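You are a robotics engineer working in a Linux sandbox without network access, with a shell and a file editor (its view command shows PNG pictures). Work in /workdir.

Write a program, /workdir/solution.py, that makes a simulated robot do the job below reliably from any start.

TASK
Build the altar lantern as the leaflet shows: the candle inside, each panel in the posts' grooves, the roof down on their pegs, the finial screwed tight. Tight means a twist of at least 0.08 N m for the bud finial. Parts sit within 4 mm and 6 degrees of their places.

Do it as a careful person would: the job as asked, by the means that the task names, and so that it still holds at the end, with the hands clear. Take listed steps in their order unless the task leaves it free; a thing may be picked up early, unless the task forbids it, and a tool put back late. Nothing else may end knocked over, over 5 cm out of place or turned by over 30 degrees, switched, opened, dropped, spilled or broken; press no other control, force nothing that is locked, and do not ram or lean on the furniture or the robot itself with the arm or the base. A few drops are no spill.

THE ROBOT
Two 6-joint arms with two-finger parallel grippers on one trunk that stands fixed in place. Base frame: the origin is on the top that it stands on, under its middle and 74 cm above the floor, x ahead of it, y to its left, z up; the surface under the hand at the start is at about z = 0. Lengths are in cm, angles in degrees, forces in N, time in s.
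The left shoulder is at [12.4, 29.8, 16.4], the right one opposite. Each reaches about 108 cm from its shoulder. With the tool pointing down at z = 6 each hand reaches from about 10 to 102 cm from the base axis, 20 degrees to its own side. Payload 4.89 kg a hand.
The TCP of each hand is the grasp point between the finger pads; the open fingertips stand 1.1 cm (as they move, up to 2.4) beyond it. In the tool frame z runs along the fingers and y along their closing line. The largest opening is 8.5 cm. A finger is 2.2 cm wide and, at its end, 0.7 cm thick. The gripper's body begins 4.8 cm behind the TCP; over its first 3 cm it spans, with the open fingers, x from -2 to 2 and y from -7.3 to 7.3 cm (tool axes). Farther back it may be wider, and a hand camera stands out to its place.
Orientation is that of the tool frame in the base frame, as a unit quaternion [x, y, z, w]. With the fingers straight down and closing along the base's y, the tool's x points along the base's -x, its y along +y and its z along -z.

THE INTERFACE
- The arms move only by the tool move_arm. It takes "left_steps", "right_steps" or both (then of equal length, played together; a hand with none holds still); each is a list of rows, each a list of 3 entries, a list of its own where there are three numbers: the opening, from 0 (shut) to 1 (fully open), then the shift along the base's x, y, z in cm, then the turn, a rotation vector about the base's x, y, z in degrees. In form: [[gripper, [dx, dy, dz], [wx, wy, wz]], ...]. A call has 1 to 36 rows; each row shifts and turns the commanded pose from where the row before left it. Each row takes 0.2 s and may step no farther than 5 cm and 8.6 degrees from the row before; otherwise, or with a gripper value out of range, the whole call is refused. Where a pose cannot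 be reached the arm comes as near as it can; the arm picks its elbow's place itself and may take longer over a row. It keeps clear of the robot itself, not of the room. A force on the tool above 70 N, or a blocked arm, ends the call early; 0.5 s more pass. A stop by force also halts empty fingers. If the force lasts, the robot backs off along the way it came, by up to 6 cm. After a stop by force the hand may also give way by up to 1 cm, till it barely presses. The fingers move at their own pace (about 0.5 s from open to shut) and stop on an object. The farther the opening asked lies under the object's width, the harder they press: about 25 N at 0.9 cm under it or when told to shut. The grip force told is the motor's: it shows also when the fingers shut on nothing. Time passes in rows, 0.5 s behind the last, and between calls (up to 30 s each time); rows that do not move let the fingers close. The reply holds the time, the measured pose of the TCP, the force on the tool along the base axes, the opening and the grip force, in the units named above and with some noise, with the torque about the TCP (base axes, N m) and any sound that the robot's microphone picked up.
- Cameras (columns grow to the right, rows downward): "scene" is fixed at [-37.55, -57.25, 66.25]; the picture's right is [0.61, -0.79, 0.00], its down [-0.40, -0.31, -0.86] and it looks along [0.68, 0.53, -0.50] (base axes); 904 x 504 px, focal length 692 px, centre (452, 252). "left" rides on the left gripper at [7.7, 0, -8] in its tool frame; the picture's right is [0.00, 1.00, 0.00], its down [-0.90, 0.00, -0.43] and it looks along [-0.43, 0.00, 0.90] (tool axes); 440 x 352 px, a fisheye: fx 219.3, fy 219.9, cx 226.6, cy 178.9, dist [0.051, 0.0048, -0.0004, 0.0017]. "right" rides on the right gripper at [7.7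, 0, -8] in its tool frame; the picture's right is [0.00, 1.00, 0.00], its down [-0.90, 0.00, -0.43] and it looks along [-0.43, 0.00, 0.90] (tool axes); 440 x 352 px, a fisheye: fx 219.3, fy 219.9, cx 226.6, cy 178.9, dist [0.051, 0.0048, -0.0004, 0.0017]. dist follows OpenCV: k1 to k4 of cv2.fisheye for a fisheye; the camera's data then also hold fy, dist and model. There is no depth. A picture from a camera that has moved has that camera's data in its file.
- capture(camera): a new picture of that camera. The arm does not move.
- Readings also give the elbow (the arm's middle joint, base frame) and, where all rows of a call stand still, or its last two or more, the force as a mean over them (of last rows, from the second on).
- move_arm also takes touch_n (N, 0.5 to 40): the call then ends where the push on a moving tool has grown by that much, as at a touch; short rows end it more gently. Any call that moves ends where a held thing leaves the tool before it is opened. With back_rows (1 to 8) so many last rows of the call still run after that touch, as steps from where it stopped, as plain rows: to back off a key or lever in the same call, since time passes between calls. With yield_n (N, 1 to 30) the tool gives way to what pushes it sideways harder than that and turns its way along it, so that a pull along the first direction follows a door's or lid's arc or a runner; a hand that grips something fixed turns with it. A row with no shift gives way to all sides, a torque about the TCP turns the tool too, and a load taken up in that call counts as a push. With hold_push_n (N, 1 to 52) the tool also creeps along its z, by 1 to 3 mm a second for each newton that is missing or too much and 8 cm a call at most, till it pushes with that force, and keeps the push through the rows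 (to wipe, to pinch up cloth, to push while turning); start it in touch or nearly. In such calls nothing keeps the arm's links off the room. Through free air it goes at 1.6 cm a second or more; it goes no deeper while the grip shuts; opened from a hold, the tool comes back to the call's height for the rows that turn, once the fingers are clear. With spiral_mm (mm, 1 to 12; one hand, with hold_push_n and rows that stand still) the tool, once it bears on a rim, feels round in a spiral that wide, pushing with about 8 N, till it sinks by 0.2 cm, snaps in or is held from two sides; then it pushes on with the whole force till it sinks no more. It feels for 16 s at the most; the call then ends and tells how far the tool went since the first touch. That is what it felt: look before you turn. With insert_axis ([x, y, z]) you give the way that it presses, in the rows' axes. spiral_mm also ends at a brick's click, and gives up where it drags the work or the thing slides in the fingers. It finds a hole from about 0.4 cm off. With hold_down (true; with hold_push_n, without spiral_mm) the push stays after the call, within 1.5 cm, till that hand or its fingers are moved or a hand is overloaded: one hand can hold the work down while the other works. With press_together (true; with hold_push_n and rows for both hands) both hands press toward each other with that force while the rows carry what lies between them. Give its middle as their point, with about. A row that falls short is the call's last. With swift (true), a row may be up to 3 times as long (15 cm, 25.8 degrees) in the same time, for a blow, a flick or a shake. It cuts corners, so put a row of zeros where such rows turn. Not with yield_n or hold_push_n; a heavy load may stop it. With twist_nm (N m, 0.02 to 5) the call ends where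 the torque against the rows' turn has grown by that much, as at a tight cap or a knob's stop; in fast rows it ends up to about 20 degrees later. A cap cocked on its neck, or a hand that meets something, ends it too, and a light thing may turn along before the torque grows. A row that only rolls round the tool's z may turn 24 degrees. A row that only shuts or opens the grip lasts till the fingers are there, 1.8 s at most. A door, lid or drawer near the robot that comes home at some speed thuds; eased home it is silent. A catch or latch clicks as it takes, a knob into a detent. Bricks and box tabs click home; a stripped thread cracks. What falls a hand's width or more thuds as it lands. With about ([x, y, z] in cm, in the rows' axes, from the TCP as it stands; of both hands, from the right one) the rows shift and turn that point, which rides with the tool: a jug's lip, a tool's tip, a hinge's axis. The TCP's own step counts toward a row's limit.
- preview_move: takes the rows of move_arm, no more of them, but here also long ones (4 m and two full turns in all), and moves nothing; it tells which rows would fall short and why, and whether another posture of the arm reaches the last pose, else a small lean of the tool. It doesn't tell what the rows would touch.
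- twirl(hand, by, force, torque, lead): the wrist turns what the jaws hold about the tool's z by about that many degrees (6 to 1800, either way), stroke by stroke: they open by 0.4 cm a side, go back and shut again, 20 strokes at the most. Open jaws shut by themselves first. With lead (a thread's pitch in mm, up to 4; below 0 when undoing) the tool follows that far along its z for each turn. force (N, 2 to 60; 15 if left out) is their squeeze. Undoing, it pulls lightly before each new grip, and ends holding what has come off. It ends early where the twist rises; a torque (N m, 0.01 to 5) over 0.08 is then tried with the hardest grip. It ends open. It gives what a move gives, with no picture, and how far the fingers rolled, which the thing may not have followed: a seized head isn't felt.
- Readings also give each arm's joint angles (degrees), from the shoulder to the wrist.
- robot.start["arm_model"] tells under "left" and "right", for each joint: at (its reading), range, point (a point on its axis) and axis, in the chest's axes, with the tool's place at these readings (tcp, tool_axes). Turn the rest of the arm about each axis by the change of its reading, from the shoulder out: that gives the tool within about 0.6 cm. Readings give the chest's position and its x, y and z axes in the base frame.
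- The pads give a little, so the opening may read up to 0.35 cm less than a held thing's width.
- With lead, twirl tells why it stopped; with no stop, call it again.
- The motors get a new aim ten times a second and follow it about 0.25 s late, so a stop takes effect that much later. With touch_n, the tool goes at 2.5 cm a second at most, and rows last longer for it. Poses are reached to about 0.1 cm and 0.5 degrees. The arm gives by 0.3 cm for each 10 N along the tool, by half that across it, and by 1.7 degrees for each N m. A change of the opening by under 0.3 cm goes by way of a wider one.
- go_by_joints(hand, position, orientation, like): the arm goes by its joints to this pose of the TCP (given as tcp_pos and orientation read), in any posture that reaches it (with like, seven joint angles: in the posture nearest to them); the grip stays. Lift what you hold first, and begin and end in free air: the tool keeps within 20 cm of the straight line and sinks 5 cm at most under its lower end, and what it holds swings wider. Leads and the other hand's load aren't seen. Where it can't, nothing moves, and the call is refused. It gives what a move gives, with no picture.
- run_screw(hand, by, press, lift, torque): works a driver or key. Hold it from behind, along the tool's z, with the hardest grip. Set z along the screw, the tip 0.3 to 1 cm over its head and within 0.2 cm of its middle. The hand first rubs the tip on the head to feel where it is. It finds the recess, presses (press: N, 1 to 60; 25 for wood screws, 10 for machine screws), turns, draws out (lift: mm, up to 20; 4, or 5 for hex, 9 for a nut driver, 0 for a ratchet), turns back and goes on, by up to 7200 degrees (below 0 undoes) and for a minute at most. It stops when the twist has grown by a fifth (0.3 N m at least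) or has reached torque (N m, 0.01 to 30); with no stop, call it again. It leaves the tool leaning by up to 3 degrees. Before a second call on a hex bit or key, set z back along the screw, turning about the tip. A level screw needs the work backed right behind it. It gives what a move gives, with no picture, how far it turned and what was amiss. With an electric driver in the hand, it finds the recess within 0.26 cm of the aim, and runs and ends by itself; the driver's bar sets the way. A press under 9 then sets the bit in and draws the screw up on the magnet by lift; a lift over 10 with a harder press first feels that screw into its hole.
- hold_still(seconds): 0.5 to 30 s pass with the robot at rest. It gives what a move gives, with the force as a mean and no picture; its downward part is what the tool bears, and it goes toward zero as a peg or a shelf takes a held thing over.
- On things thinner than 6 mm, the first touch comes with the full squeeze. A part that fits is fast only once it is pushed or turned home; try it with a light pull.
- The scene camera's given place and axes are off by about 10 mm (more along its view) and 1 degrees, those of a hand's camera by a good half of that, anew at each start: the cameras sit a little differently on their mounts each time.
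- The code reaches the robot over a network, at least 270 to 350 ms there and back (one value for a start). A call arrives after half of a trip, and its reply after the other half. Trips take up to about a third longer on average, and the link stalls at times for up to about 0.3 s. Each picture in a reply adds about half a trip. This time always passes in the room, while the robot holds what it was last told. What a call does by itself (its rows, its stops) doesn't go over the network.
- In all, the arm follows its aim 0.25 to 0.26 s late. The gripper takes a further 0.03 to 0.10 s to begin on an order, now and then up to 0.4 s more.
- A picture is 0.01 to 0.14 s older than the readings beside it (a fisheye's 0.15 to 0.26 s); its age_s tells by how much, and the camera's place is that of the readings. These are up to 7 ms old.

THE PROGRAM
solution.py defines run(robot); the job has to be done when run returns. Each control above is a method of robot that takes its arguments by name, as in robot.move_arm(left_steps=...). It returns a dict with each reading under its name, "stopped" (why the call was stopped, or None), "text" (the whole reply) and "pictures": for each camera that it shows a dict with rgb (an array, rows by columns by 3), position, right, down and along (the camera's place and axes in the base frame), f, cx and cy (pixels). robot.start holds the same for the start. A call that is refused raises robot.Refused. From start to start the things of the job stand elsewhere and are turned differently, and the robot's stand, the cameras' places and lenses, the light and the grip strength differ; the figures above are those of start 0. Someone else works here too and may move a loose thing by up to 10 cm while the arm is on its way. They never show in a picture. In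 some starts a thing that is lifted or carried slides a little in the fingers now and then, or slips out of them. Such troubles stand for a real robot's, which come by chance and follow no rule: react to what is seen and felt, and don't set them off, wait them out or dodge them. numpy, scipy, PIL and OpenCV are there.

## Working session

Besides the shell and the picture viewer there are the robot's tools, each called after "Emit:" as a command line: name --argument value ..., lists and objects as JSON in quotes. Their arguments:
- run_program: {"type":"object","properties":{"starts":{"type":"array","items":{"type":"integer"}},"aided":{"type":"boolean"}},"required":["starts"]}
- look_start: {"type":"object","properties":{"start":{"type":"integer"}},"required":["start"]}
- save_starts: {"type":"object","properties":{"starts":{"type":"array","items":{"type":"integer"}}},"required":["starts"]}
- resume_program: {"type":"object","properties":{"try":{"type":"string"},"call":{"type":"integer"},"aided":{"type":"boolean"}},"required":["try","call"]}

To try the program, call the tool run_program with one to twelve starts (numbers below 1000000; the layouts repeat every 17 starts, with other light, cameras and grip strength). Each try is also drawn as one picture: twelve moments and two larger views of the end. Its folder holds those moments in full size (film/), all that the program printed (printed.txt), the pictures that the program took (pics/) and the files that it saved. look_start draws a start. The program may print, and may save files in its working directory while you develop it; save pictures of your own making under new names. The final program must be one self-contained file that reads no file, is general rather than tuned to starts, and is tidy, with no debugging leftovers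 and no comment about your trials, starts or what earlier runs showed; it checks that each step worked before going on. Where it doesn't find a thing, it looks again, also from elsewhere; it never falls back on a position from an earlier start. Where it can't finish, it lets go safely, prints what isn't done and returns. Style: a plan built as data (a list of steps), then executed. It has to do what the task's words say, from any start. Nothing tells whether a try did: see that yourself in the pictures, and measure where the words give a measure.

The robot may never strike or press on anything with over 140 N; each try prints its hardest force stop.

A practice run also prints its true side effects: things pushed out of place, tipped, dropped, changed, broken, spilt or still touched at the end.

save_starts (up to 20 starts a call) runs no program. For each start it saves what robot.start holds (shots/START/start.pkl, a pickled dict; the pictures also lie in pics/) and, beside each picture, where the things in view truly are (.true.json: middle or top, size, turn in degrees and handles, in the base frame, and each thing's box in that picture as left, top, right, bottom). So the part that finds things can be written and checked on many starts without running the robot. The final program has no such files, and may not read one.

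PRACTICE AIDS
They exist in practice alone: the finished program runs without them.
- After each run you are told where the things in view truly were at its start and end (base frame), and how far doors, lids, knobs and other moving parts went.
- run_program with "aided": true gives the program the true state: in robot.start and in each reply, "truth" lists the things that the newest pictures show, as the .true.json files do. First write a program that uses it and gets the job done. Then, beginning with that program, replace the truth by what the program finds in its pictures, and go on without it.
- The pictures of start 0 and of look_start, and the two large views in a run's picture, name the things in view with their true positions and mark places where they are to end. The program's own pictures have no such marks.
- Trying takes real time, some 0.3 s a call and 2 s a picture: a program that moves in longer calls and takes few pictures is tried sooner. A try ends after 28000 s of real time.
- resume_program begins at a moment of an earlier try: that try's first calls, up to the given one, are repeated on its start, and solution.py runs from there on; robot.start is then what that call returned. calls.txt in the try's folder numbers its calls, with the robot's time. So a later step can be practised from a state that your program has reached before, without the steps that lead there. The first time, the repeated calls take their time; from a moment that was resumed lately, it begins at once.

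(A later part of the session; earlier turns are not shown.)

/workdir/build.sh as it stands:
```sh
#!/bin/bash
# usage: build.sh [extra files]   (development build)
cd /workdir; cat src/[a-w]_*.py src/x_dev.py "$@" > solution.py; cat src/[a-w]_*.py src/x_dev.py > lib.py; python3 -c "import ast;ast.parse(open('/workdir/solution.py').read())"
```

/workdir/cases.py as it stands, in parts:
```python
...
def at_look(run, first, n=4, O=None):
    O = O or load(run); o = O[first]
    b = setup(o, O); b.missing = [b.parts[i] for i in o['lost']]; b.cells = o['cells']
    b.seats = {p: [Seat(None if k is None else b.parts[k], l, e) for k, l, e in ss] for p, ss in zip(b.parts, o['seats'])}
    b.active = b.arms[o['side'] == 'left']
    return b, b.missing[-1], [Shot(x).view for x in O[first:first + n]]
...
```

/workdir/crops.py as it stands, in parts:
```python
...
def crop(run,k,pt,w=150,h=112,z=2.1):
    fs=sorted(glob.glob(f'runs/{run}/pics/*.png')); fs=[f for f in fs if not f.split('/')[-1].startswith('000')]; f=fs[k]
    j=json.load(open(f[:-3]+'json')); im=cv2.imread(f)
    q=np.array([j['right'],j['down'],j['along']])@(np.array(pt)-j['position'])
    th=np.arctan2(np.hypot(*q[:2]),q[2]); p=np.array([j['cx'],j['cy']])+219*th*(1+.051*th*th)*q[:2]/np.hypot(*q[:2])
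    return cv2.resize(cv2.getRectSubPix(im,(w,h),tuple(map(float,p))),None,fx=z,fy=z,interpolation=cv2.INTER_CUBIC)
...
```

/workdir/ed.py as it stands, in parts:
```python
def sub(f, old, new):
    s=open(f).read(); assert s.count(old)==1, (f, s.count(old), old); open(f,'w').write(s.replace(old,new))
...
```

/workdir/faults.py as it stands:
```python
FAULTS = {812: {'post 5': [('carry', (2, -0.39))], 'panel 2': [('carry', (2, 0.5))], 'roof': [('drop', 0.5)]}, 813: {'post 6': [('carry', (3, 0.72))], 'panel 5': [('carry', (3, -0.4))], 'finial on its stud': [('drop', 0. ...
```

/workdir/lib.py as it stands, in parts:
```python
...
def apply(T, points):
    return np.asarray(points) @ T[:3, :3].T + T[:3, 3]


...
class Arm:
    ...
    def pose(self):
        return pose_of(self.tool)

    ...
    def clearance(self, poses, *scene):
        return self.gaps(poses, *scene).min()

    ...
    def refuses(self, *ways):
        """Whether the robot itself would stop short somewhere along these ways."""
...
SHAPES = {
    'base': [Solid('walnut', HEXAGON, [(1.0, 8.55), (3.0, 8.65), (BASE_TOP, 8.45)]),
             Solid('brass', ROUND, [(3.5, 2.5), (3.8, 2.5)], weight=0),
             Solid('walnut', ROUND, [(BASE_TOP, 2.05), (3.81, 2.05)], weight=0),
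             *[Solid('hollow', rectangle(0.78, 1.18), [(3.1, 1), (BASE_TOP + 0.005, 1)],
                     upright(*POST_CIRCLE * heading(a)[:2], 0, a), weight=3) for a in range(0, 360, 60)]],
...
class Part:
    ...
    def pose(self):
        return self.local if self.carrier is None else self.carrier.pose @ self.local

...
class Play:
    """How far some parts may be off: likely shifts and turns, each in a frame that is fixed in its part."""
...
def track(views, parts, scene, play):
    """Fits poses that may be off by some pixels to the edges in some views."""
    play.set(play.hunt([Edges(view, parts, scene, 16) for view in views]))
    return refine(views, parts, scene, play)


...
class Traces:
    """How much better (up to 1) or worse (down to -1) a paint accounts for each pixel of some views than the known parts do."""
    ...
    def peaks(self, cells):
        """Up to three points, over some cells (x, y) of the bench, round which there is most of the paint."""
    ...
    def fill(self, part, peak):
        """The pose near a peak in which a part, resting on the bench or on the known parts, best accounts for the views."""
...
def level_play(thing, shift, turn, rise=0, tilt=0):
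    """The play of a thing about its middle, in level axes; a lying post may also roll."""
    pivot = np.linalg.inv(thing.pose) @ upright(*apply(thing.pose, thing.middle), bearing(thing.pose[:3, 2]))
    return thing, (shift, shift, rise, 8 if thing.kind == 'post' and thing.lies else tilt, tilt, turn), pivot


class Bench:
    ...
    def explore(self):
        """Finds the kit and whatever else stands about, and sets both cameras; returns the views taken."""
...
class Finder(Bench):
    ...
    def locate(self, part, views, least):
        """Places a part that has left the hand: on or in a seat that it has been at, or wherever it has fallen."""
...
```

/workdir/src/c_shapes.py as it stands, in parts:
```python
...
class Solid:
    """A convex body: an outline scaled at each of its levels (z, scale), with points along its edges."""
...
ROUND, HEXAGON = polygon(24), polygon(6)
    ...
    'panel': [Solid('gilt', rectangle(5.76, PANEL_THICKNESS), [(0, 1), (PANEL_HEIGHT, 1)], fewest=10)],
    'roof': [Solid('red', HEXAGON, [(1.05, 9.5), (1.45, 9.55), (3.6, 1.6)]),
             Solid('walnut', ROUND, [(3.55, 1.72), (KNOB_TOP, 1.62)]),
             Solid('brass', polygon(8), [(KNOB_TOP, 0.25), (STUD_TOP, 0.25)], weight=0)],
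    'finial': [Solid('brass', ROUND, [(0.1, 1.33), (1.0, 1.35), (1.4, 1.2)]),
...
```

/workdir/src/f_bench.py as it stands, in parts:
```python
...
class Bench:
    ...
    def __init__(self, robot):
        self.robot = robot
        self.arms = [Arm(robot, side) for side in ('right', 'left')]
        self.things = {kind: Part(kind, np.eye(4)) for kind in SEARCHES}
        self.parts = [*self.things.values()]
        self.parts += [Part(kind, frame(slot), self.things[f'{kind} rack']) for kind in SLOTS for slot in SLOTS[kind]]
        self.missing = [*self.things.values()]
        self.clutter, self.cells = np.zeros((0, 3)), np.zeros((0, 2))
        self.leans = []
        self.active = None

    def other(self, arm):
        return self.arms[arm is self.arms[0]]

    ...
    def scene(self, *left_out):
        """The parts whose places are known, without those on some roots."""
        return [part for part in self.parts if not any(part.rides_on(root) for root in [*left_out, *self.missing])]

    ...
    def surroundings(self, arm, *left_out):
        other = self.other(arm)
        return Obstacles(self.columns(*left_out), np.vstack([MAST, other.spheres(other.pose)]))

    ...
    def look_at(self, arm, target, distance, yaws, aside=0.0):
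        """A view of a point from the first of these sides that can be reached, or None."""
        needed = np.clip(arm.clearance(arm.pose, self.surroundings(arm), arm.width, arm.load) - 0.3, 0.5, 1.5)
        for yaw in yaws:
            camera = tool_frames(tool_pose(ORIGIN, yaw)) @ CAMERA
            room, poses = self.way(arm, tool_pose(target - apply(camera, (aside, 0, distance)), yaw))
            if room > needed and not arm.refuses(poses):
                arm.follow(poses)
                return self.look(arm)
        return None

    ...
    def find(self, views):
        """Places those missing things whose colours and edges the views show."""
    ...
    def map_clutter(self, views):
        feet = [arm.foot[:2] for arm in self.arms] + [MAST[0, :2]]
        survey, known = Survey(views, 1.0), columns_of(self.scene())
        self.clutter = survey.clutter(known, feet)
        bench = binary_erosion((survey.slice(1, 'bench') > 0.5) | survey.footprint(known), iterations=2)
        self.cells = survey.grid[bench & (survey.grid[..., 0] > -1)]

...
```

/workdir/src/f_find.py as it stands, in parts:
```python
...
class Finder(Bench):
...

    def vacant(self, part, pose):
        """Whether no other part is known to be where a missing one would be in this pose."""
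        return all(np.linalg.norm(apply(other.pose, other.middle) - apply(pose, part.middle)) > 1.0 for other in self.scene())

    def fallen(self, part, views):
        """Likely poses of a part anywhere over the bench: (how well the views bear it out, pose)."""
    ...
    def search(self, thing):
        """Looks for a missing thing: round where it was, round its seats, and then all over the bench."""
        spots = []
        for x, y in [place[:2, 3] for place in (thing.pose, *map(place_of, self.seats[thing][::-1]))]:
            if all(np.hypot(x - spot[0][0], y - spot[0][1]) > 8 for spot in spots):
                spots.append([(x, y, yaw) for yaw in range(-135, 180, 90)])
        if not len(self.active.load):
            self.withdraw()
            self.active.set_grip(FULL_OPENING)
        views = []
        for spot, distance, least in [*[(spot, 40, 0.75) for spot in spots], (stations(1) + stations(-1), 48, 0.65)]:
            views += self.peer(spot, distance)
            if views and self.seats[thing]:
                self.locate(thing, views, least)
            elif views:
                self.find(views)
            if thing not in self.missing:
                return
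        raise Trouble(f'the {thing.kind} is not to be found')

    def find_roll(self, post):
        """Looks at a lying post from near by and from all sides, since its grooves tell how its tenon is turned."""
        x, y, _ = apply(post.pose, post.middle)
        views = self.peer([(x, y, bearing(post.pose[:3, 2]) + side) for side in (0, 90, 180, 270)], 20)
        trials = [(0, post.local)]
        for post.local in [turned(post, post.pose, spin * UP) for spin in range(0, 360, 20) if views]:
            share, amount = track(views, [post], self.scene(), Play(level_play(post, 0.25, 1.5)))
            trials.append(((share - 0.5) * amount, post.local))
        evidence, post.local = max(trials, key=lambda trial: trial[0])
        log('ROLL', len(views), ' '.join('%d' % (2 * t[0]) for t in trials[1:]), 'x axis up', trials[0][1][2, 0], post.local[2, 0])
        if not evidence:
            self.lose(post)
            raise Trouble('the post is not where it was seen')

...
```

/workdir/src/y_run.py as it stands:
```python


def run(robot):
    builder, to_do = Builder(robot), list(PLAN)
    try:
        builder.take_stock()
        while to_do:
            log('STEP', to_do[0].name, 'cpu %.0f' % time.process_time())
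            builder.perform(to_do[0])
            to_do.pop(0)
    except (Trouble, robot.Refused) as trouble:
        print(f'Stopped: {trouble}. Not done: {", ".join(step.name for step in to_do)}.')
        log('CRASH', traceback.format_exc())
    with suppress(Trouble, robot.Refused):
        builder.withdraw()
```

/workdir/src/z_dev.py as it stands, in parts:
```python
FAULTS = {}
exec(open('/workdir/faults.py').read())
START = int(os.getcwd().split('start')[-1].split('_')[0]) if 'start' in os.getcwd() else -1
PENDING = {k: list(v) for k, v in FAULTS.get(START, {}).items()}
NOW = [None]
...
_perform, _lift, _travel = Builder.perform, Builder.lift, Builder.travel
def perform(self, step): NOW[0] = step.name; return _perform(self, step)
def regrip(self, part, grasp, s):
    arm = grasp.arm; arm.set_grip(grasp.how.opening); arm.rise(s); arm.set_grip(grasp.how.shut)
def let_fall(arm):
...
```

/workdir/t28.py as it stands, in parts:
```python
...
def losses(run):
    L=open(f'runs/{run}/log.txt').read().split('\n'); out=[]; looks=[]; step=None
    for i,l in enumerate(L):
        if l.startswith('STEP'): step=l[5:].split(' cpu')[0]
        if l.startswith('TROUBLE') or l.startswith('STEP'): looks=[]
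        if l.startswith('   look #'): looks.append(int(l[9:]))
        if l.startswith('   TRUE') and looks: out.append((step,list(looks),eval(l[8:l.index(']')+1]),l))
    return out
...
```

```bash
cd /workdir && python3 - <<'EOF'
from ed import *
sub('src/f_bench.py', """        needed = np.clip(arm.clearance(arm.pose, self.surroundings(arm), arm.width, arm.load) - 0.3, 0.5, 1.5)
""", "")
sub('src/f_bench.py', "if room > needed and not arm.refuses(poses):", "if room > self.margin and not arm.refuses(poses):")
sub('src/f_bench.py', """        self.active = None
""", """        self.active = None
        self.margin = 1.5  # of room on the way to a look; less will do once the bench is mapped
""")
sub('src/f_bench.py', """        self.find(views)
        self.map_clutter(views)
        return views""", """        self.find(views)
        self.map_clutter(views)
        self.margin = 0.5
        return views""")
sub('src/f_find.py', "        if not evidence:", "        if views and not evidence:")
sub('src/f_find.py', """    def vacant(self, part, pose):
        \"\"\"Whether no other part is known to be where a missing one would be in this pose.\"\"\"
        return all(np.linalg.norm(apply(other.pose, other.middle) - apply(pose, part.middle)) > 1.0 for other in self.scene())
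""", """    def vacant(self, part, pose):
        \"\"\"Whether neither the bench nor another part is where a missing one would be in this pose.\"\"\"
        apart = [np.linalg.norm(apply(other.pose, other.middle) - apply(pose, part.middle)) for other in self.scene()]
        return min(apart, default=np.inf) > 1.0 and apply(pose, part.corners)[:, 2].min() > -0.8
""")
EOF
./build.sh src/y_run.py src/z_dev.py; sed -n 1,40p t28.py; sed -n '30,60p' mock.py; ls -la runs/*/explore.pkl | wc -l
```

```text
from cases import *
def losses(run):
    L=open(f'runs/{run}/log.txt').read().split('\n'); out=[]; looks=[]; step=None
    for i,l in enumerate(L):
        if l.startswith('STEP'): step=l[5:].split(' cpu')[0]
        if l.startswith('TROUBLE') or l.startswith('STEP'): looks=[]
        if l.startswith('   look #'): looks.append(int(l[9:]))
        if l.startswith('   TRUE') and looks: out.append((step,list(looks),eval(l[8:l.index(']')+1]),l))
    return out
if __name__=='__main__':
    rows=[]
    for a in sys.argv[1:]:
        run,k=a.split(':'); step,looks,c,l=losses(run)[int(k)]; print(a,step,looks,l)
        b,part,V=at_look(run,looks[0],len(looks))
        rows.append(np.hstack([crop(v,np.ascontiguousarray(v.raw[:,:,::-1]),c,w=120,h=100,z=3) for v in (V*4)[:4]]))
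    cv2.imwrite('view/a.png',np.vstack(rows))
    from rv import Shot
    O = load(run); first = next(i for i, o in enumerate(O) if i > 28 and o['lost'] and (o['lost'][0] > 5 or o['seats'][o['lost'][0]])); o = O[first]
    b = setup(o, O); b.missing = [b.parts[i] for i in o['lost']]; b.cells = o['cells']
    b.seats = {p: [Seat(None if k is None else b.parts[k], l, e) for k, l, e in ss] for p, ss in zip(b.parts, o['seats'])}
    b.active = b.arms[o['side'] == 'left']
    return b, b.missing[0], [Shot(x).view for x in O[first:first + n]]
def final_state(run):
    O = load(run); o = O[-1]; b = setup(o, O); b.missing = [b.parts[i] for i in o['lost']]; b.cells = o['cells']
    b.seats = {p: [Seat(None if k is None else b.parts[k], l, e) for k, l, e in ss] for p, ss in zip(b.parts, o['seats'])}
    b.active = b.arms[o['side'] == 'left']
    from rv import Shot
    n = next(k for k in range(1, 99) if O[-k - 1]['lost'] != o['lost'])
    return b, b.missing[-1], [Shot(x).view for x in O[-min(n, 8):]]
69
```

```bash
cd /workdir && cat > t37.py <<'EOF'
from t28 import *
import multiprocessing as mp
def one(a):
    run,(step,looks,c,l)=a
    try:
        b,part,V=at_look(run,looks[0],len(looks)); del L[:]; b.locate(part,V,0.75); p=apply(part.pose,part.middle)
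    except Exception as e: return f'{run} {step} ERR {e!r}'
    return f"{run} {step:18s} was off {l.split('off')[1][:6]} now {np.linalg.norm(p-c):5.2f} up {part.pose[2,2]:.2f} {[x for x in L if x.startswith('LOCATE')][-1].split()[2]} {'MISSING' if part in b.missing else ''}"
if __name__=='__main__':
    jobs=[(r.split('/')[-2],x) for a in sys.argv[1:] for r in sorted(glob.glob(f'runs/{a}*/explore.pkl')) for x in losses(r.split('/')[-2])]
    with mp.Pool(2) as P:
        for r in P.imap(one,jobs): print(r,flush=True)
EOF
time OMP_NUM_THREADS=1 timeout 560 python3 t37.py 038 032 031 033 034 2>&1 | cut -c1-150
```

```text
038_start812 post 5             was off  0.10  now  0.10 up -0.00 0.94 
038_start812 post 6             was off  0.12  now  0.12 up -0.02 0.96 
038_start812 post 6             was off  0.11  now  0.11 up 0.00 0.97 
038_start812 post 6             was off  0.10  now  0.10 up 0.00 0.97 
038_start812 post 6             was off  0.11  now  0.11 up -0.00 0.98 
038_start812 post 6             was off  0.11  now  0.11 up 0.00 0.96 
038_start813 post 6             was off  0.05  now  0.05 up 0.00 0.91 
038_start814 candle             was off  1.00  now  1.00 up -0.00 1.01 
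038_start814 post 6             was off  0.05  now  0.05 up 0.01 0.85 
038_start815 post 2             was off  0.05  now  0.05 up 1.00 1.02 
038_start815 panel 3            was off  0.05  now  0.05 up 0.00 1.04 
038_start815 roof               was off  0.16  now  0.16 up 1.00 1.06 
038_start815 roof               was off  3.79  now  9.97 up 1.00 0.75 MISSING
real	2m4.047s
user	3m47.658s
sys	0m2.201s
```

```bash
cd /workdir && cat > t38.py <<'EOF'
from t28 import *
run='038_start815'; step,looks,c,l=losses(run)[-1]
b,part,V=at_look(run,looks[0],len(looks)); del L[:]
scene=b.scene(); tr=Traces(V,'red',scene,b.clutter)
for pk in tr.peaks(b.cells):
    T=tr.fill(part,pk); print('peak',pk,'fill',apply(T,part.middle),T[:3,2])
b.locate(part,V,0.75); print('\n'.join(L)); print(c)
EOF
OMP_NUM_THREADS=1 python3 t38.py
```

```text
peak [ 39.99 -20.01   2.69] fill [ 39.57 -19.49   2.38] [-0.01  0.03  1.  ]
peak [  1.04 -26.99  10.  ] fill [ -5.52 -29.15   8.72] [ 0.96  0.23 -0.19]
peak [ 34.   -23.66   0.82] fill [ 39.46 -19.65   2.41] [-0.04 -0.    1.  ]
locate seats [0.63, 0.29]
locate trial 0.2 [ 39.62 -19.7    2.85] [0.04 0.02 1.  ] False
locate trial 0.18 [ 39.26 -19.4    2.07] [ 0. -0.  1.] True
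locate trial 0.14 [ 39.48 -17.91   2.07] [-0.  0.  1.] True
locate trial 0.16 [ 40.06 -20.11   2.92] [ 0.04 -0.11 -0.99] False
locate trial 0.12 [ 40.14 -20.79   3.07] [-0.1  -0.15 -0.98] False
locate trial 0.12 [ 39.04 -17.77   2.17] [ 0.17  0.04 -0.99] False
locate trial 0.23 [ -4.91 -28.88   8.27] [ 0.96  0.27 -0.  ] False
locate trial 0.14 [ -5.19 -29.7    8.61] [ 0.9   0.41 -0.12] False
locate trial 0.16 [ -4.91 -29.17   7.86] [ 0.97  0.26 -0.03] False
locate trial 0.33 [ -5.56 -29.53   9.45] [-0.96 -0.22  0.17] False
locate trial 0.26 [ -5.68 -28.51   8.95] [-0.89 -0.36  0.28] False
locate trial 0.27 [ -5.51 -29.33   9.18] [-0.96 -0.14  0.22] False
locate trial 0.2 [ 39.62 -19.7    2.86] [0.04 0.02 1.  ] False
locate trial 0.17 [ 39.33 -19.07   3.02] [0.03 0.02 1.  ] False
locate trial 0.12 [ 38.78 -19.56   2.15] [-0.18 -0.04  0.98] False
locate trial 0.16 [ 40.08 -20.12   2.9 ] [ 0.04 -0.1  -0.99] False
locate trial 0.1 [ 39.09 -17.82   2.32] [ 0.05  0.07 -1.  ] False
locate trial 0.09 [ 39.73 -18.53   2.21] [ 0.26 -0.06 -0.96] False
LOCATE roof 0.75 [ 37.56 -16.17   6.  ] [ 0. -0.  1.]
[42.1, -24.6, 3.2]
```

```bash
cd /workdir && sed -i 's/b,part,V=at_look(run,looks\[0\],len(looks))/b,part,V=at_look(run,looks[-4],4)/' t38.py && OMP_NUM_THREADS=1 python3 t38.py
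```

```text
peak [ 44.   -21.     2.71] fill [ 43.54 -25.09   2.31] [0.02 0.02 1.  ]
peak [ 39.92 -29.06   2.62] fill [ 43.37 -25.08   2.42] [0.03 0.02 1.  ]
peak [ 35.89 -22.     1.5 ] fill [ 43.22 -23.74   2.54] [-0.03  0.04  1.  ]
locate seats [0.17, 0.3]
locate trial 0.51 [ 42.2  -24.78   2.07] [0. 0. 1.] True
locate trial 0.28 [ 42.2  -25.     2.07] [-0. -0.  1.] True
locate trial 0.51 [ 42.2  -24.78   2.07] [0. 0. 1.] True
locate trial 0.95 [ 42.12 -24.63  -0.59] [-0.   -0.01 -1.  ] False
locate trial 0.95 [ 42.12 -24.63  -0.59] [-0.   -0.01 -1.  ] False
locate trial 0.53 [ 42.15 -24.64  -0.42] [-0.03 -0.02 -1.  ] False
locate trial 0.95 [ 42.12 -24.59   3.07] [0.   0.01 1.  ] False
locate trial 0.44 [ 42.12 -24.64   3.07] [0. 0. 1.] False
locate trial 0.95 [ 42.12 -24.59   3.07] [0.   0.01 1.  ] False
locate trial 0.95 [ 42.12 -24.63  -0.59] [-0.   -0.01 -1.  ] False
locate trial 0.95 [ 42.12 -24.63  -0.59] [-0.   -0.01 -1.  ] False
locate trial 0.52 [ 42.13 -24.62  -0.49] [-0.01 -0.02 -1.  ] False
locate trial 0.95 [ 42.12 -24.59   3.07] [0.   0.01 1.  ] False
locate trial 0.9 [ 42.12 -24.58   3.1 ] [0.   0.01 1.  ] False
locate trial 0.95 [ 42.12 -24.59   3.07] [0.   0.01 1.  ] False
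locate trial 0.95 [ 42.12 -24.63  -0.59] [-0.   -0.01 -1.  ] False
locate trial 0.95 [ 42.12 -24.63  -0.59] [-0.   -0.01 -1.  ] False
locate trial 0.92 [ 42.11 -24.63  -0.57] [-0.   -0.01 -1.  ] False
LOCATE roof 0.95 [ 42.12 -24.59   3.07] [0.   0.01 1.  ]
[42.1, -24.6, 3.2]
```

```bash
cd /workdir && python3 - <<'EOF'
from ed import *
sub('src/c_shapes.py', """    'roof': [Solid('red', HEXAGON, [(1.05, 9.5), (1.45, 9.55), (3.6, 1.6)]),
""", """    'roof': [Solid('red', HEXAGON, [(1.05, 9.5), (1.45, 9.55), (3.6, 1.6)]),
             Solid('walnut', HEXAGON, [(0, 7.0), (1.05, 7.0)], weight=0),
""")
sub('src/z_dev.py', "def perform(self, step): NOW[0] = step.name; return _perform(self, step)",
"""def perform(self, step):
    NOW[0] = step.name
    if step.kind not in PENDING.get('skip', ()): return _perform(self, step)""")
import random
random.seed(11)
F={}
for s in range(818,824):
    r=lambda a,b: round(random.uniform(a,b),2)
    F[s]={'skip':['panel'], 'roof':[('drop',r(0.15,0.45)),('carry',(random.randint(1,4),r(-0.4,0.4))),('drop',r(0.5,0.9))],
          'finial on its stud':[('carry',(random.randint(1,3),r(-0.4,0.4))),('drop',r(0.2,0.8))], 'candle':[('drop',r(0.2,0.8))]}
open('/workdir/faults.py','w').write('FAULTS = '+repr(F)+'\n'); print(F)
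EOF
./build.sh src/y_run.py src/z_dev.py; OMP_NUM_THREADS=1 python3 t38.py | tail -22
```

```text
{818: {'skip': ['panel'], 'roof': [('drop', 0.29), ('carry', (4, -0.04)), ('drop', 0.84)], 'finial on its stud': [('carry', (1, -0.25)), ('drop', 0.51)], 'candle': [('drop', 0.58)]}, 819: {'skip': ['panel'], 'roof': [('drop', 0.39), ('carry', (1, -0.04)), ('drop', 0.56)], 'finial on its stud': [('carry', (3, 0.25)), ('drop', 0.62)], 'candle': [('drop', 0.23)]}, 820: {'skip': ['panel'], 'roof': [('drop', 0.44), ('carry', (4, 0.12)), ('drop', 0.75)], 'finial on its stud': [('carry', (1, 0.1)), ('drop', 0.7)], 'candle': [('drop', 0.24)]}, 821: {'skip': ['panel'], 'roof': [('drop', 0.16), ('carry', (2, 0.08)), ('drop', 0.81)], 'finial on its stud': [('carry', (2, -0.05)), ('drop', 0.71)], 'candle': [('drop', 0.51)]}, 822: {'skip': ['panel'], 'roof': [('drop', 0.34), ('carry', (4, -0.4)), ('drop', 0.53)], 'finial on its stud': [('carry', (3, -0.18)), ('drop', 0.8)], 'candle': [('drop', 0.8)]}, 823: {'skip': ['panel'], 'roof': [('drop', 0.4), ('carry', (3, -0.15)), ('drop', 0.59)], 'finial on its stud': [('carry', (2, -0.38)), ('drop', 0.54)], 'candle': [('drop', 0.26)]}}
peak [ 35.89 -22.     1.5 ] fill [ 40.33 -23.52   3.84] [-0.08  0.09  0.99]
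locate seats [0.17, 0.3]
locate trial 0.99 [ 42.12 -24.61   3.13] [0. 0. 1.] True
locate trial 0.99 [ 42.12 -24.61   3.13] [-0. -0.  1.] True
locate trial 0.99 [ 42.12 -24.61   3.13] [-0. -0.  1.] True
locate trial 0.95 [ 42.12 -24.62  -0.59] [-0.   -0.01 -1.  ] False
locate trial 0.49 [ 42.12 -24.45  -0.33] [-0.   -0.01 -1.  ] False
locate trial 0.95 [ 42.11 -24.62  -0.58] [-0.   -0.01 -1.  ] False
locate trial 0.99 [ 42.12 -24.61   3.13] [0. 0. 1.] True
locate trial 0.99 [ 42.12 -24.61   3.13] [-0. -0.  1.] True
locate trial 0.99 [ 42.12 -24.61   3.13] [-0. -0.  1.] True
locate trial 0.95 [ 42.12 -24.63  -0.59] [-0.   -0.01 -1.  ] False
locate trial 0.27 [ 41.94 -24.14   0.04] [ 0.01  0.03 -1.  ] False
locate trial 0.95 [ 42.12 -24.62  -0.58] [-0.   -0.01 -1.  ] False
locate trial 0.99 [ 42.12 -24.61   3.13] [-0. -0.  1.] True
locate trial 0.99 [ 42.12 -24.61   3.13] [-0. -0.  1.] True
locate trial 0.99 [ 42.12 -24.61   3.13] [0. 0. 1.] True
locate trial 0.95 [ 42.12 -24.62  -0.59] [-0.   -0.01 -1.  ] False
locate trial 0.26 [ 41.95 -23.97   0.23] [-0.    0.04 -1.  ] False
locate trial 0.95 [ 42.12 -24.63  -0.59] [-0.   -0.01 -1.  ] False
LOCATE roof 0.99 [ 42.12 -24.61   3.13] [-0. -0.  1.]
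[42.1, -24.6, 3.2]
```

Emit:
run_program --starts '[818,819,820,821,822,823]' --aided true

```text
start 818: the program ran to its end; ended at 963 s after 520 calls; force stops 0; side effects: none; picture: runs/039_start818/film.png
truly, at the start (base frame, cm): lantern base middle [19.9, 5.3, 2.0], turned 147.0 degrees; battery candle middle [14.4, -11.6, 3.1], turned -33.0 degrees; lantern post middle [14.6, 30.4, 7.0], turned -5.0 degrees; pierced panel middle [37.5, 27.0, 5.4], turned 1.0 degrees; lantern post middle [19.1, 30.0, 7.0], turned -5.0 degrees; pierced panel middle [37.5, 24.0, 5.4], turned 1.0 degrees; lantern post middle [14.2, 25.9, 7.0], turned -5.0 degrees; pierced panel middle [37.5, 21.0, 5.4], turned 1.0 degrees; lantern post middle [18.7, 25.5, 7.0], turned -5.0 degrees; pierced panel middle [37.5, 18.0, 5.4], turned 1.0 degrees; lantern post middle [13.7, 21.4, 7.0], turned -6.0 degrees; pierced panel middle [37.6, 15.0, 5.4], turned 1.0 degrees; lantern post middle [18.3, 21.0, 7.0], turned -5.0 degrees; pierced panel middle [37.6, 12.0, 5.4], turned 1.0 degrees; lantern roof middle [30.3, -23.7, 3.2], turned 175.0 degrees; bud finial middle [37.3, -7.8, 2.1], turned -20.0 degrees
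truly, at the end (base frame, cm): lantern base middle [19.9, 5.3, 2.0], turned 147.0 degrees; battery candle middle [20.0, 5.3, 6.3], turned -22.0 degrees; pierced panel middle [37.5, 27.0, 5.4], turned 1.0 degrees; lantern post middle [19.6, -1.3, 7.8], turned -93.0 degrees; pierced panel middle [37.5, 24.0, 5.4], turned 1.0 degrees; lantern post middle [25.8, 8.4, 7.8], turned 27.0 degrees; pierced panel middle [37.5, 21.0, 5.4], turned 1.0 degrees; lantern post middle [14.1, 2.3, 7.8], turned -153.0 degrees; pierced panel middle [37.5, 18.0, 5.4], turned 1.0 degrees; lantern post middle [25.5, 1.8, 7.8], turned -33.0 degrees; pierced panel middle [37.6, 15.0, 5.4], turned 1.0 degrees; lantern post middle [14.4, 8.9, 7.8], turned 147.0 degrees; pierced panel middle [37.6, 12.0, 5.4], turned 1.0 degrees; lantern roof middle [20.0, 5.4, 16.5], turned -153.0 degrees; bud finial middle [42.1, 8.4, 1.3], turned 3.0 degrees; lantern leaflet middle [54.3, 5.2, 13.3], turned -94.0 degrees
candle: it slipped out of the fingers
roof: it slipped out of the fingers
roof: it slipped out of the fingers
roof: it slipped out of the fingers
finial on its stud: it slipped out of the fingers
finial on its stud: it slipped out of the fingers
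finial on its stud: no arm can take the finial to its place
finial on its stud: no arm can take the finial to its place
finial on its stud: no arm can take the finial to its place
finial on its stud: no arm can take the finial to its place
Stopped: finial on its stud keeps failing. Not done: finial on its stud, finial tight.

start 819: the program ran to its end; ended at 803 s after 450 calls; force stops 0; side effects: none; picture: runs/039_start819/film.png
truly, at the start (base frame, cm): lantern base middle [37.2, 2.0, 2.0], turned -92.0 degrees; battery candle middle [21.3, 5.9, 3.1], turned -15.0 degrees; lantern post middle [13.9, 24.2, 7.0], turned 16.0 degrees; pierced panel middle [29.6, 29.4, 5.4], turned 23.0 degrees; lantern post middle [18.4, 25.5, 7.0], turned 16.0 degrees; pierced panel middle [30.8, 26.6, 5.4], turned 23.0 degrees; lantern post middle [15.2, 19.9, 7.0], turned 16.0 degrees; pierced panel middle [32.0, 23.8, 5.4], turned 23.0 degrees; lantern post middle [19.6, 21.2, 7.0], turned 16.0 degrees; pierced panel middle [33.2, 21.1, 5.4], turned 23.0 degrees; lantern post middle [16.5, 15.5, 7.0], turned 16.0 degrees; pierced panel middle [34.4, 18.3, 5.4], turned 23.0 degrees; lantern post middle [20.9, 16.8, 7.0], turned 16.0 degrees; pierced panel middle [35.6, 15.6, 5.4], turned 23.0 degrees; lantern roof middle [34.9, -30.3, 3.2], turned -154.0 degrees; lantern leaflet middle [60.8, 11.1, 13.3], turned -89.0 degrees
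truly, at the end (base frame, cm): lantern base middle [37.3, 2.1, 2.0], turned -91.0 degrees; battery candle middle [37.4, 2.1, 6.3], turned -90.0 degrees; lantern post middle [37.5, 8.7, 7.8], turned 89.0 degrees; pierced panel middle [29.6, 29.4, 5.4], turned 23.0 degrees; lantern post middle [37.2, -4.5, 7.8], turned -91.0 degrees; pierced panel middle [30.8, 26.6, 5.4], turned 23.0 degrees; lantern post middle [43.1, 5.2, 7.8], turned 27.0 degrees; pierced panel middle [32.0, 23.8, 5.4], turned 23.0 degrees; lantern post middle [31.5, -1.1, 7.8], turned -151.0 degrees; pierced panel middle [33.2, 21.1, 5.4], turned 23.0 degrees; lantern post middle [42.9, -1.4, 7.8], turned -31.0 degrees; pierced panel middle [34.4, 18.3, 5.4], turned 23.0 degrees; lantern post middle [31.7, 5.5, 7.8], turned 149.0 degrees; pierced panel middle [35.6, 15.6, 5.4], turned 23.0 degrees; lantern roof middle [25.0, -24.3, 2.8], turned 27.0 degrees; bud finial middle [20.4, -10.7, 2.1], turned 87.0 degrees
candle: it slipped out of the fingers
roof: it slipped out of the fingers
roof: it slipped out of the fingers
roof: it slipped out of the fingers
roof: no arm can take the roof to its place
roof: no arm can take the roof to its place
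roof: no arm can take the roof to its place
Stopped: roof keeps failing. Not done: roof, finial on its stud, finial tight.

start 820: the program ran to its end; ended at 794 s after 432 calls; force stops 0; side effects: none; picture: runs/039_start820/film.png
truly, at the start (base frame, cm): lantern base middle [38.0, -1.2, 2.0], turned 1.0 degrees; battery candle middle [24.5, -11.0, 3.1], turned -25.0 degrees; lantern post middle [20.3, 20.7, 7.0], turned 14.0 degrees; pierced panel middle [39.2, 34.8, 5.4], turned 0.0 degrees; lantern post middle [24.8, 21.8, 7.0], turned 14.0 degrees; pierced panel middle [39.2, 31.8, 5.4], turned 0.0 degrees; lantern post middle [21.4, 16.3, 7.0], turned 14.0 degrees; pierced panel middle [39.2, 28.8, 5.4], turned 0.0 degrees; lantern post middle [25.9, 17.4, 7.0], turned 14.0 degrees; pierced panel middle [39.1, 25.8, 5.4], turned 0.0 degrees; lantern post middle [22.5, 12.0, 7.0], turned 14.0 degrees; pierced panel middle [39.1, 22.8, 5.4], turned 0.0 degrees; lantern post middle [27.0, 13.1, 7.0], turned 14.0 degrees; pierced panel middle [39.1, 19.8, 5.4], turned 0.0 degrees; lantern roof middle [39.6, -23.7, 3.2], turned -86.0 degrees; bud finial middle [22.9, -26.6, 2.1], turned -91.0 degrees
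truly, at the end (base frame, cm): lantern base middle [38.1, -1.0, 2.0], turned 0.0 degrees; battery candle middle [38.0, -1.1, 6.3], turned -11.0 degrees; lantern post middle [34.7, 4.7, 7.8], turned 120.0 degrees; pierced panel middle [39.2, 34.8, 5.4], turned 0.0 degrees; lantern post middle [41.4, -6.7, 7.8], turned -60.0 degrees; pierced panel middle [39.2, 31.8, 5.4], turned 0.0 degrees; lantern post middle [41.3, 4.6, 7.8], turned 60.0 degrees; pierced panel middle [39.2, 28.8, 5.4], turned 0.0 degrees; lantern post middle [34.8, -6.7, 7.8], turned -120.0 degrees; pierced panel middle [39.1, 25.8, 5.4], turned 0.0 degrees; lantern post middle [44.7, -1.0, 7.8], turned 1.0 degrees; pierced panel middle [39.1, 22.8, 5.4], turned 0.0 degrees; lantern post middle [31.5, -1.0, 7.8], turned -180.0 degrees; pierced panel middle [39.1, 19.8, 5.4], turned 0.0 degrees; lantern roof middle [36.1, -2.6, 17.4], turned -63.0 degrees; bud finial middle [22.9, -26.6, 2.1], turned -91.0 degrees
candle: it slipped out of the fingers
roof: it slipped out of the fingers
roof: it slipped out of the fingers
roof: it slipped out of the fingers
roof: no arm can take the roof to its place
roof: no arm can take the roof to its place
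roof: no arm can take the roof to its place
Stopped: roof keeps failing. Not done: roof, finial on its stud, finial tight.

start 821: the program ran to its end; ended at 1233 s after 606 calls; force stops 0; side effects: none; picture: runs/039_start821/film.png
truly, at the start (base frame, cm): lantern base middle [23.0, 8.7, 2.0], turned -179.0 degrees; lantern post middle [23.5, 35.0, 7.0], turned 0.0 degrees; pierced panel middle [38.4, 29.2, 5.4], turned 0.0 degrees; lantern post middle [28.1, 35.0, 7.0], turned 0.0 degrees; pierced panel middle [38.4, 26.2, 5.4], turned 0.0 degrees; lantern post middle [23.5, 30.5, 7.0], turned 0.0 degrees; pierced panel middle [38.4, 23.2, 5.4], turned 0.0 degrees; lantern post middle [28.1, 30.5, 7.0], turned 0.0 degrees; pierced panel middle [38.4, 20.2, 5.4], turned 0.0 degrees; lantern post middle [23.5, 26.0, 7.0], turned 0.0 degrees; pierced panel middle [38.4, 17.2, 5.4], turned 0.0 degrees; lantern post middle [28.1, 26.0, 7.0], turned 0.0 degrees; pierced panel middle [38.4, 14.2, 5.4], turned 0.0 degrees; lantern roof middle [30.2, -16.0, 3.2], turned -36.0 degrees; bud finial middle [29.1, -32.7, 2.1], turned 146.0 degrees; lantern leaflet middle [55.3, 2.4, 13.3], turned -94.0 degrees
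truly, at the end (base frame, cm): lantern base middle [23.0, 8.7, 2.0], turned -179.0 degrees; battery candle middle [23.0, 8.6, 6.3], turned -141.0 degrees; lantern post middle [19.7, 14.4, 7.8], turned 121.0 degrees; pierced panel middle [38.4, 29.2, 5.4], turned 0.0 degrees; lantern post middle [26.4, 3.0, 7.8], turned -59.0 degrees; pierced panel middle [38.4, 26.2, 5.4], turned 0.0 degrees; lantern post middle [26.3, 14.4, 7.8], turned 61.0 degrees; pierced panel middle [38.4, 23.2, 5.4], turned 0.0 degrees; lantern post middle [19.8, 2.9, 7.8], turned -119.0 degrees; pierced panel middle [38.4, 20.2, 5.4], turned 0.0 degrees; lantern post middle [29.6, 8.7, 7.8], turned 1.0 degrees; pierced panel middle [38.4, 17.2, 5.4], turned 0.0 degrees; lantern post middle [16.4, 8.6, 7.8], turned -179.0 degrees; pierced panel middle [38.4, 14.2, 5.4], turned 0.0 degrees; lantern roof middle [23.0, 8.7, 16.5], turned 0.0 degrees; bud finial middle [23.0, 8.7, 20.6], turned 31.0 degrees
candle: it slipped out of the fingers
roof: it slipped out of the fingers
roof: it slipped out of the fingers
roof: it slipped out of the fingers
finial on its stud: it slipped out of the fingers
finial on its stud: it slipped out of the fingers

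start 822: the program ran to its end; ended at 285 s after 137 calls; force stops 0; side effects: none; picture: runs/039_start822/film.png
truly, at the start (base frame, cm): lantern base middle [19.9, -6.9, 2.0], turned -177.0 degrees; battery candle middle [19.7, -36.9, 3.1], turned 171.0 degrees; lantern post middle [18.7, 23.8, 7.0], turned -7.0 degrees; pierced panel middle [33.4, 26.7, 5.4], turned -7.0 degrees; lantern post middle [23.3, 23.2, 7.0], turned -7.0 degrees; pierced panel middle [33.0, 23.7, 5.4], turned -7.0 degrees; lantern post middle [18.2, 19.3, 7.0], turned -7.0 degrees; pierced panel middle [32.7, 20.8, 5.4], turned -7.0 degrees; lantern post middle [22.8, 18.8, 7.0], turned -7.0 degrees; pierced panel middle [32.3, 17.8, 5.4], turned -7.0 degrees; lantern post middle [17.7, 14.8, 7.0], turned -7.0 degrees; pierced panel middle [32.0, 14.8, 5.4], turned -7.0 degrees; lantern post middle [22.3, 14.3, 7.0], turned -7.0 degrees; pierced panel middle [31.6, 11.8, 5.4], turned -7.0 degrees; lantern roof middle [32.5, -29.1, 3.2], turned -85.0 degrees; bud finial middle [4.8, -20.0, 2.1], turned -156.0 degrees
truly, at the end (base frame, cm): lantern base middle [19.9, -6.9, 2.0], turned -177.0 degrees; battery candle middle [20.6, -39.5, 1.9], turned -174.0 degrees; lantern post middle [18.7, 23.8, 7.0], turned -7.0 degrees; pierced panel middle [33.4, 26.7, 5.4], turned -7.0 degrees; lantern post middle [23.3, 23.2, 7.0], turned -7.0 degrees; pierced panel middle [33.0, 23.7, 5.4], turned -7.0 degrees; lantern post middle [18.2, 19.3, 7.0], turned -7.0 degrees; pierced panel middle [32.7, 20.8, 5.4], turned -7.0 degrees; lantern post middle [22.8, 18.8, 7.0], turned -7.0 degrees; pierced panel middle [32.3, 17.8, 5.4], turned -7.0 degrees; lantern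 post middle [17.7, 14.8, 7.0], turned -7.0 degrees; pierced panel middle [32.0, 14.8, 5.4], turned -7.0 degrees; lantern post middle [22.3, 14.3, 7.0], turned -7.0 degrees; pierced panel middle [31.6, 11.8, 5.4], turned -7.0 degrees; lantern roof middle [32.5, -29.1, 3.2], turned -85.0 degrees; bud finial middle [4.8, -20.0, 2.1], turned -156.0 degrees
candle: it slipped out of the fingers
candle: no arm can take the candle to its place
candle: no arm can take the candle to its place
candle: no arm can take the candle to its place
candle: no arm can take the candle to its place
candle: no arm can take the candle to its place
Stopped: candle keeps failing. Not done: candle, post 1, post 2, post 3, post 4, post 5, post 6, panel 1, panel 2, panel 3, panel 4, panel 5, panel 6, roof, finial on its stud, finial tight.

start 823: the program ran to its end; ended at 836 s after 469 calls; force stops 0; side effects: none; picture: runs/039_start823/film.png
truly, at the start (base frame, cm): lantern base middle [28.0, -2.4, 2.0], turned -90.0 degrees; battery candle middle [14.7, -5.3, 3.1], turned -162.0 degrees; lantern post middle [18.4, 20.1, 7.0], turned 12.0 degrees; pierced panel middle [35.4, 25.1, 5.4], turned -6.0 degrees; lantern post middle [22.9, 21.0, 7.0], turned 12.0 degrees; pierced panel middle [35.1, 22.1, 5.4], turned -6.0 degrees; lantern post middle [19.3, 15.7, 7.0], turned 12.0 degrees; pierced panel middle [34.8, 19.1, 5.4], turned -6.0 degrees; lantern post middle [23.8, 16.6, 7.0], turned 12.0 degrees; pierced panel middle [34.5, 16.1, 5.4], turned -6.0 degrees; lantern post middle [20.2, 11.2, 7.0], turned 12.0 degrees; pierced panel middle [34.2, 13.1, 5.4], turned -6.0 degrees; lantern post middle [24.7, 12.2, 7.0], turned 12.0 degrees; pierced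 panel middle [33.9, 10.2, 5.4], turned -6.0 degrees; lantern roof middle [31.9, -31.6, 3.2], turned -73.0 degrees; bud finial middle [16.1, -20.5, 2.1], turned -35.0 degrees
truly, at the end (base frame, cm): lantern base middle [27.1, -1.4, 2.0], turned -94.0 degrees; battery candle middle [27.1, -1.3, 6.3], turned -123.0 degrees; lantern post middle [27.6, 5.2, 7.8], turned 86.0 degrees; pierced panel middle [35.4, 25.1, 5.4], turned -6.0 degrees; lantern post middle [26.6, -8.1, 7.8], turned -94.0 degrees; pierced panel middle [35.1, 22.1, 5.4], turned -6.0 degrees; lantern post middle [33.0, 1.5, 7.8], turned 26.0 degrees; pierced panel middle [34.8, 19.1, 5.4], turned -6.0 degrees; lantern post middle [21.1, -4.2, 7.8], turned -155.0 degrees; pierced panel middle [34.5, 16.1, 5.4], turned -6.0 degrees; lantern post middle [32.5, -5.0, 7.8], turned -34.0 degrees; pierced panel middle [34.2, 13.1, 5.4], turned -6.0 degrees; lantern post middle [21.6, 2.4, 7.8], turned 146.0 degrees; pierced panel middle [33.9, 10.2, 5.4], turned -6.0 degrees; lantern roof middle [28.3, -4.7, 17.2], turned -92.0 degrees; bud finial middle [16.1, -20.5, 2.1], turned -35.0 degrees
candle: the candle slid in the fingers
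candle: it slipped out of the fingers
roof: it slipped out of the fingers
roof: it slipped out of the fingers
roof: it slipped out of the fingers
roof: no arm can take the roof to its place
roof: no arm can take the roof to its place
roof: no arm can take the roof to its place
Stopped: roof keeps failing. Not done: roof, finial on its stud, finial tight.
```

```bash
cd /workdir; for s in 818 819 820 822 823; do echo == $s; grep -E '^(LOCATE|TROUBLE|   TRUE|INJECT|approach|grasps)' runs/039_start$s/log.txt | tac | awk '{print} /INJECT/{exit}' | tac | cut -c1-170 | awk '!s[$0]++' | head -14; done; cat > t39.py <<'EOF'
from t28 import *
rows=[]
for s in (818,819,820,822,823):
    run=f'039_start{s}'; step,looks,c,l=losses(run)[-1]
    b,part,V=at_look(run,looks[-4],4)
    rows.append(np.hstack([crop(v,np.ascontiguousarray(v.raw[:,:,::-1]),c,w=160,h=120,z=2) for v in (V*4)[:4]]))
cv2.imwrite('view/a.png',np.vstack(rows))
EOF
python3 t39.py
```

```text
== 818
INJECT finial on its stud ('drop', 0.51)
TROUBLE it slipped out of the fingers
LOCATE finial 0.98 [42.07  8.45  1.35] [-0.04  1.    0.  ]
   TRUE [42.1, 8.4, 1.3] tilt 90 off 0.07 found carrier None
grasps [] 0
TROUBLE no arm can take the finial to its place
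== 819
INJECT roof ('drop', 0.56)
TROUBLE it slipped out of the fingers
LOCATE roof 0.86 [ 25.   -24.4    2.81] [-0.24  0.45 -0.86]
   TRUE [25.0, -24.3, 2.8] tilt 149 off 0.10 found carrier None
grasps [] 0
TROUBLE no arm can take the roof to its place
== 820
INJECT roof ('drop', 0.75)
TROUBLE it slipped out of the fingers
LOCATE roof 0.87 [35.94 -2.96 13.69] [-0.06 -0.1  -0.99]
   TRUE [36.1, -2.6, 17.4] tilt 6 off 3.73 found carrier None
grasps [] 0
TROUBLE no arm can take the roof to its place
== 822
INJECT candle ('drop', 0.8)
TROUBLE it slipped out of the fingers
LOCATE candle 0.9 [ 20.5  -38.51   1.92] [ 0.11 -0.99  0.  ]
   TRUE [20.6, -39.5, 1.9] tilt 90 off 1.00 found carrier None
grasps [('l', array([ 90., -90.]), 180, 5.0)] 1
approach left [ 90. -90.] 180 room 2.5 2.5
TROUBLE no arm can take the candle to its place
== 823
INJECT roof ('drop', 0.59)
TROUBLE it slipped out of the fingers
LOCATE roof 0.85 [28.6  -5.17 13.5 ] [ 0.07 -0.14 -0.99]
   TRUE [28.3, -4.7, 17.2] tilt 9 off 3.74 found carrier None
grasps [] 0
TROUBLE no arm can take the roof to its place
```

View /workdir/view/a.png

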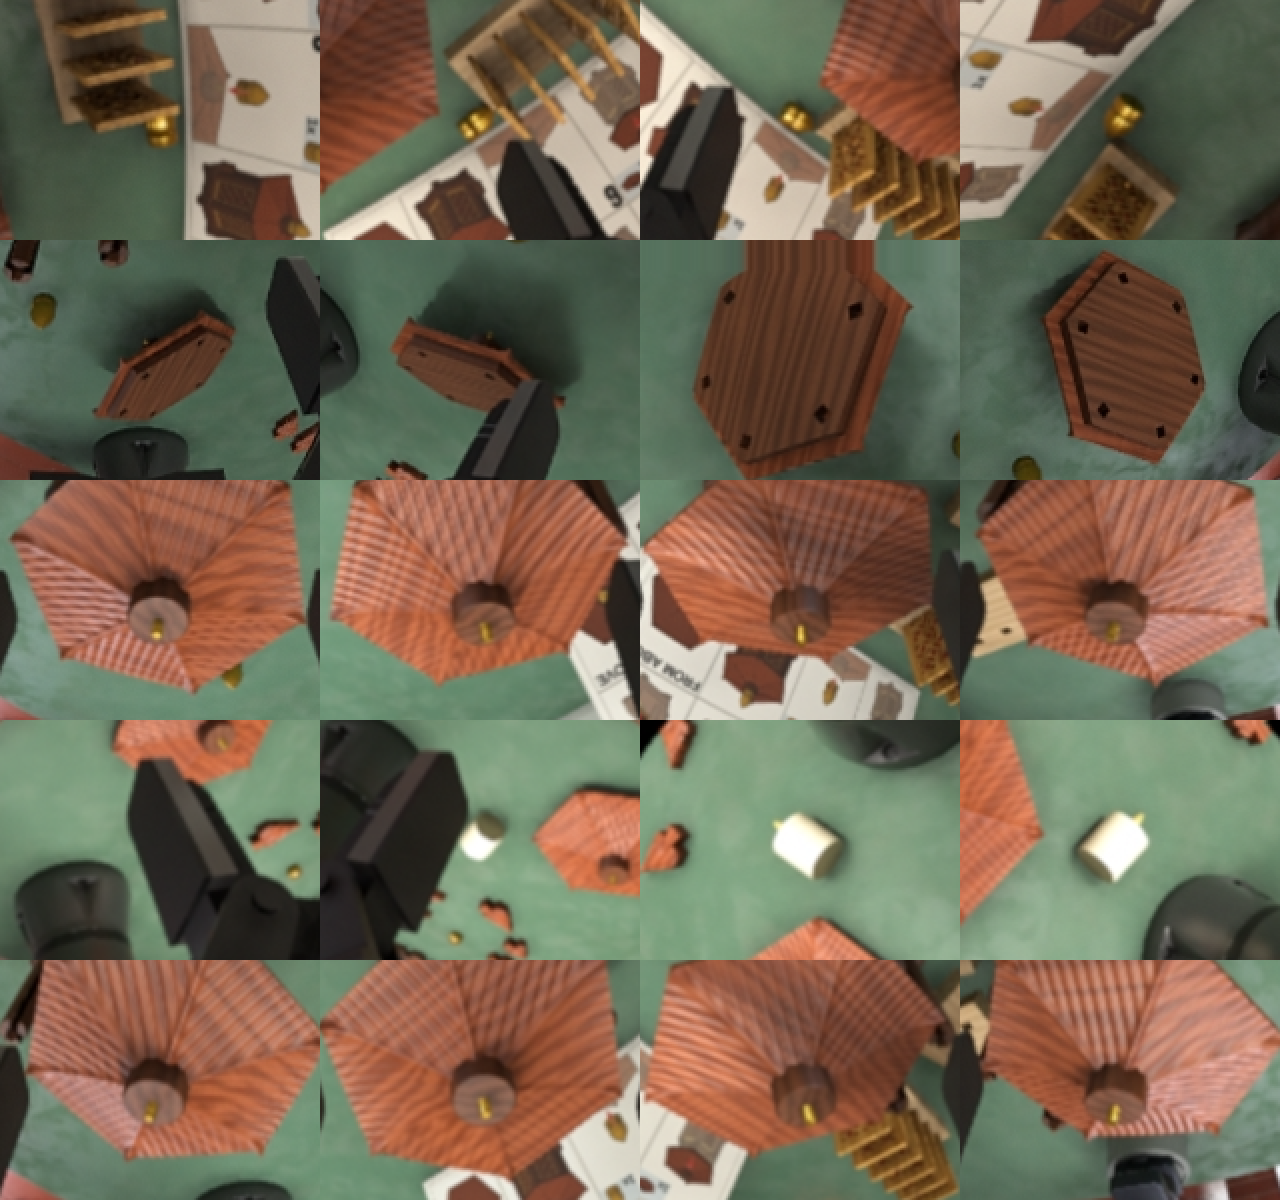

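```bash
cd /workdir && cat > t40.py <<'EOF'
from t28 import *
run='039_start819'; step,looks,c,l=losses(run)[-1]
b,part,V=at_look(run,looks[-4],4); b.locate(part,V,0.75); first=part.local.copy(); S=SHAPES['roof']
for r in (7.6,7.8,8.0,8.1,8.2,8.3,8.45,8.6):
    for z in (0,0.2):
        part.solids=[S[0],Solid('walnut',HEXAGON,[(z,r),(1.05,r)]),*S[2:]]; part.local=first
        print(r,z,np.round(track(V,[part],[part],Play(level_play(part,0.2,2,0.2,2))),2))
EOF
OMP_NUM_THREADS=1 python3 t40.py
```

```text
7.6 0 [   0.59 1187.15]
7.6 0.2 [   0.58 1179.95]
7.8 0 [   0.64 1203.02]
7.8 0.2 [   0.63 1190.16]
8.0 0 [   0.8  1177.16]
8.0 0.2 [   0.75 1195.57]
8.1 0 [   0.85 1156.62]
8.1 0.2 [   0.83 1206.76]
8.2 0 [   0.86 1154.9 ]
8.2 0.2 [   0.86 1211.48]
8.3 0 [   0.9  1078.62]
8.3 0.2 [   0.85 1151.31]
8.45 0 [   0.88 1084.62]
8.45 0.2 [   0.75 1092.84]
8.6 0 [   0.71 1045.47]
8.6 0.2 [   0.66 1086.72]
```

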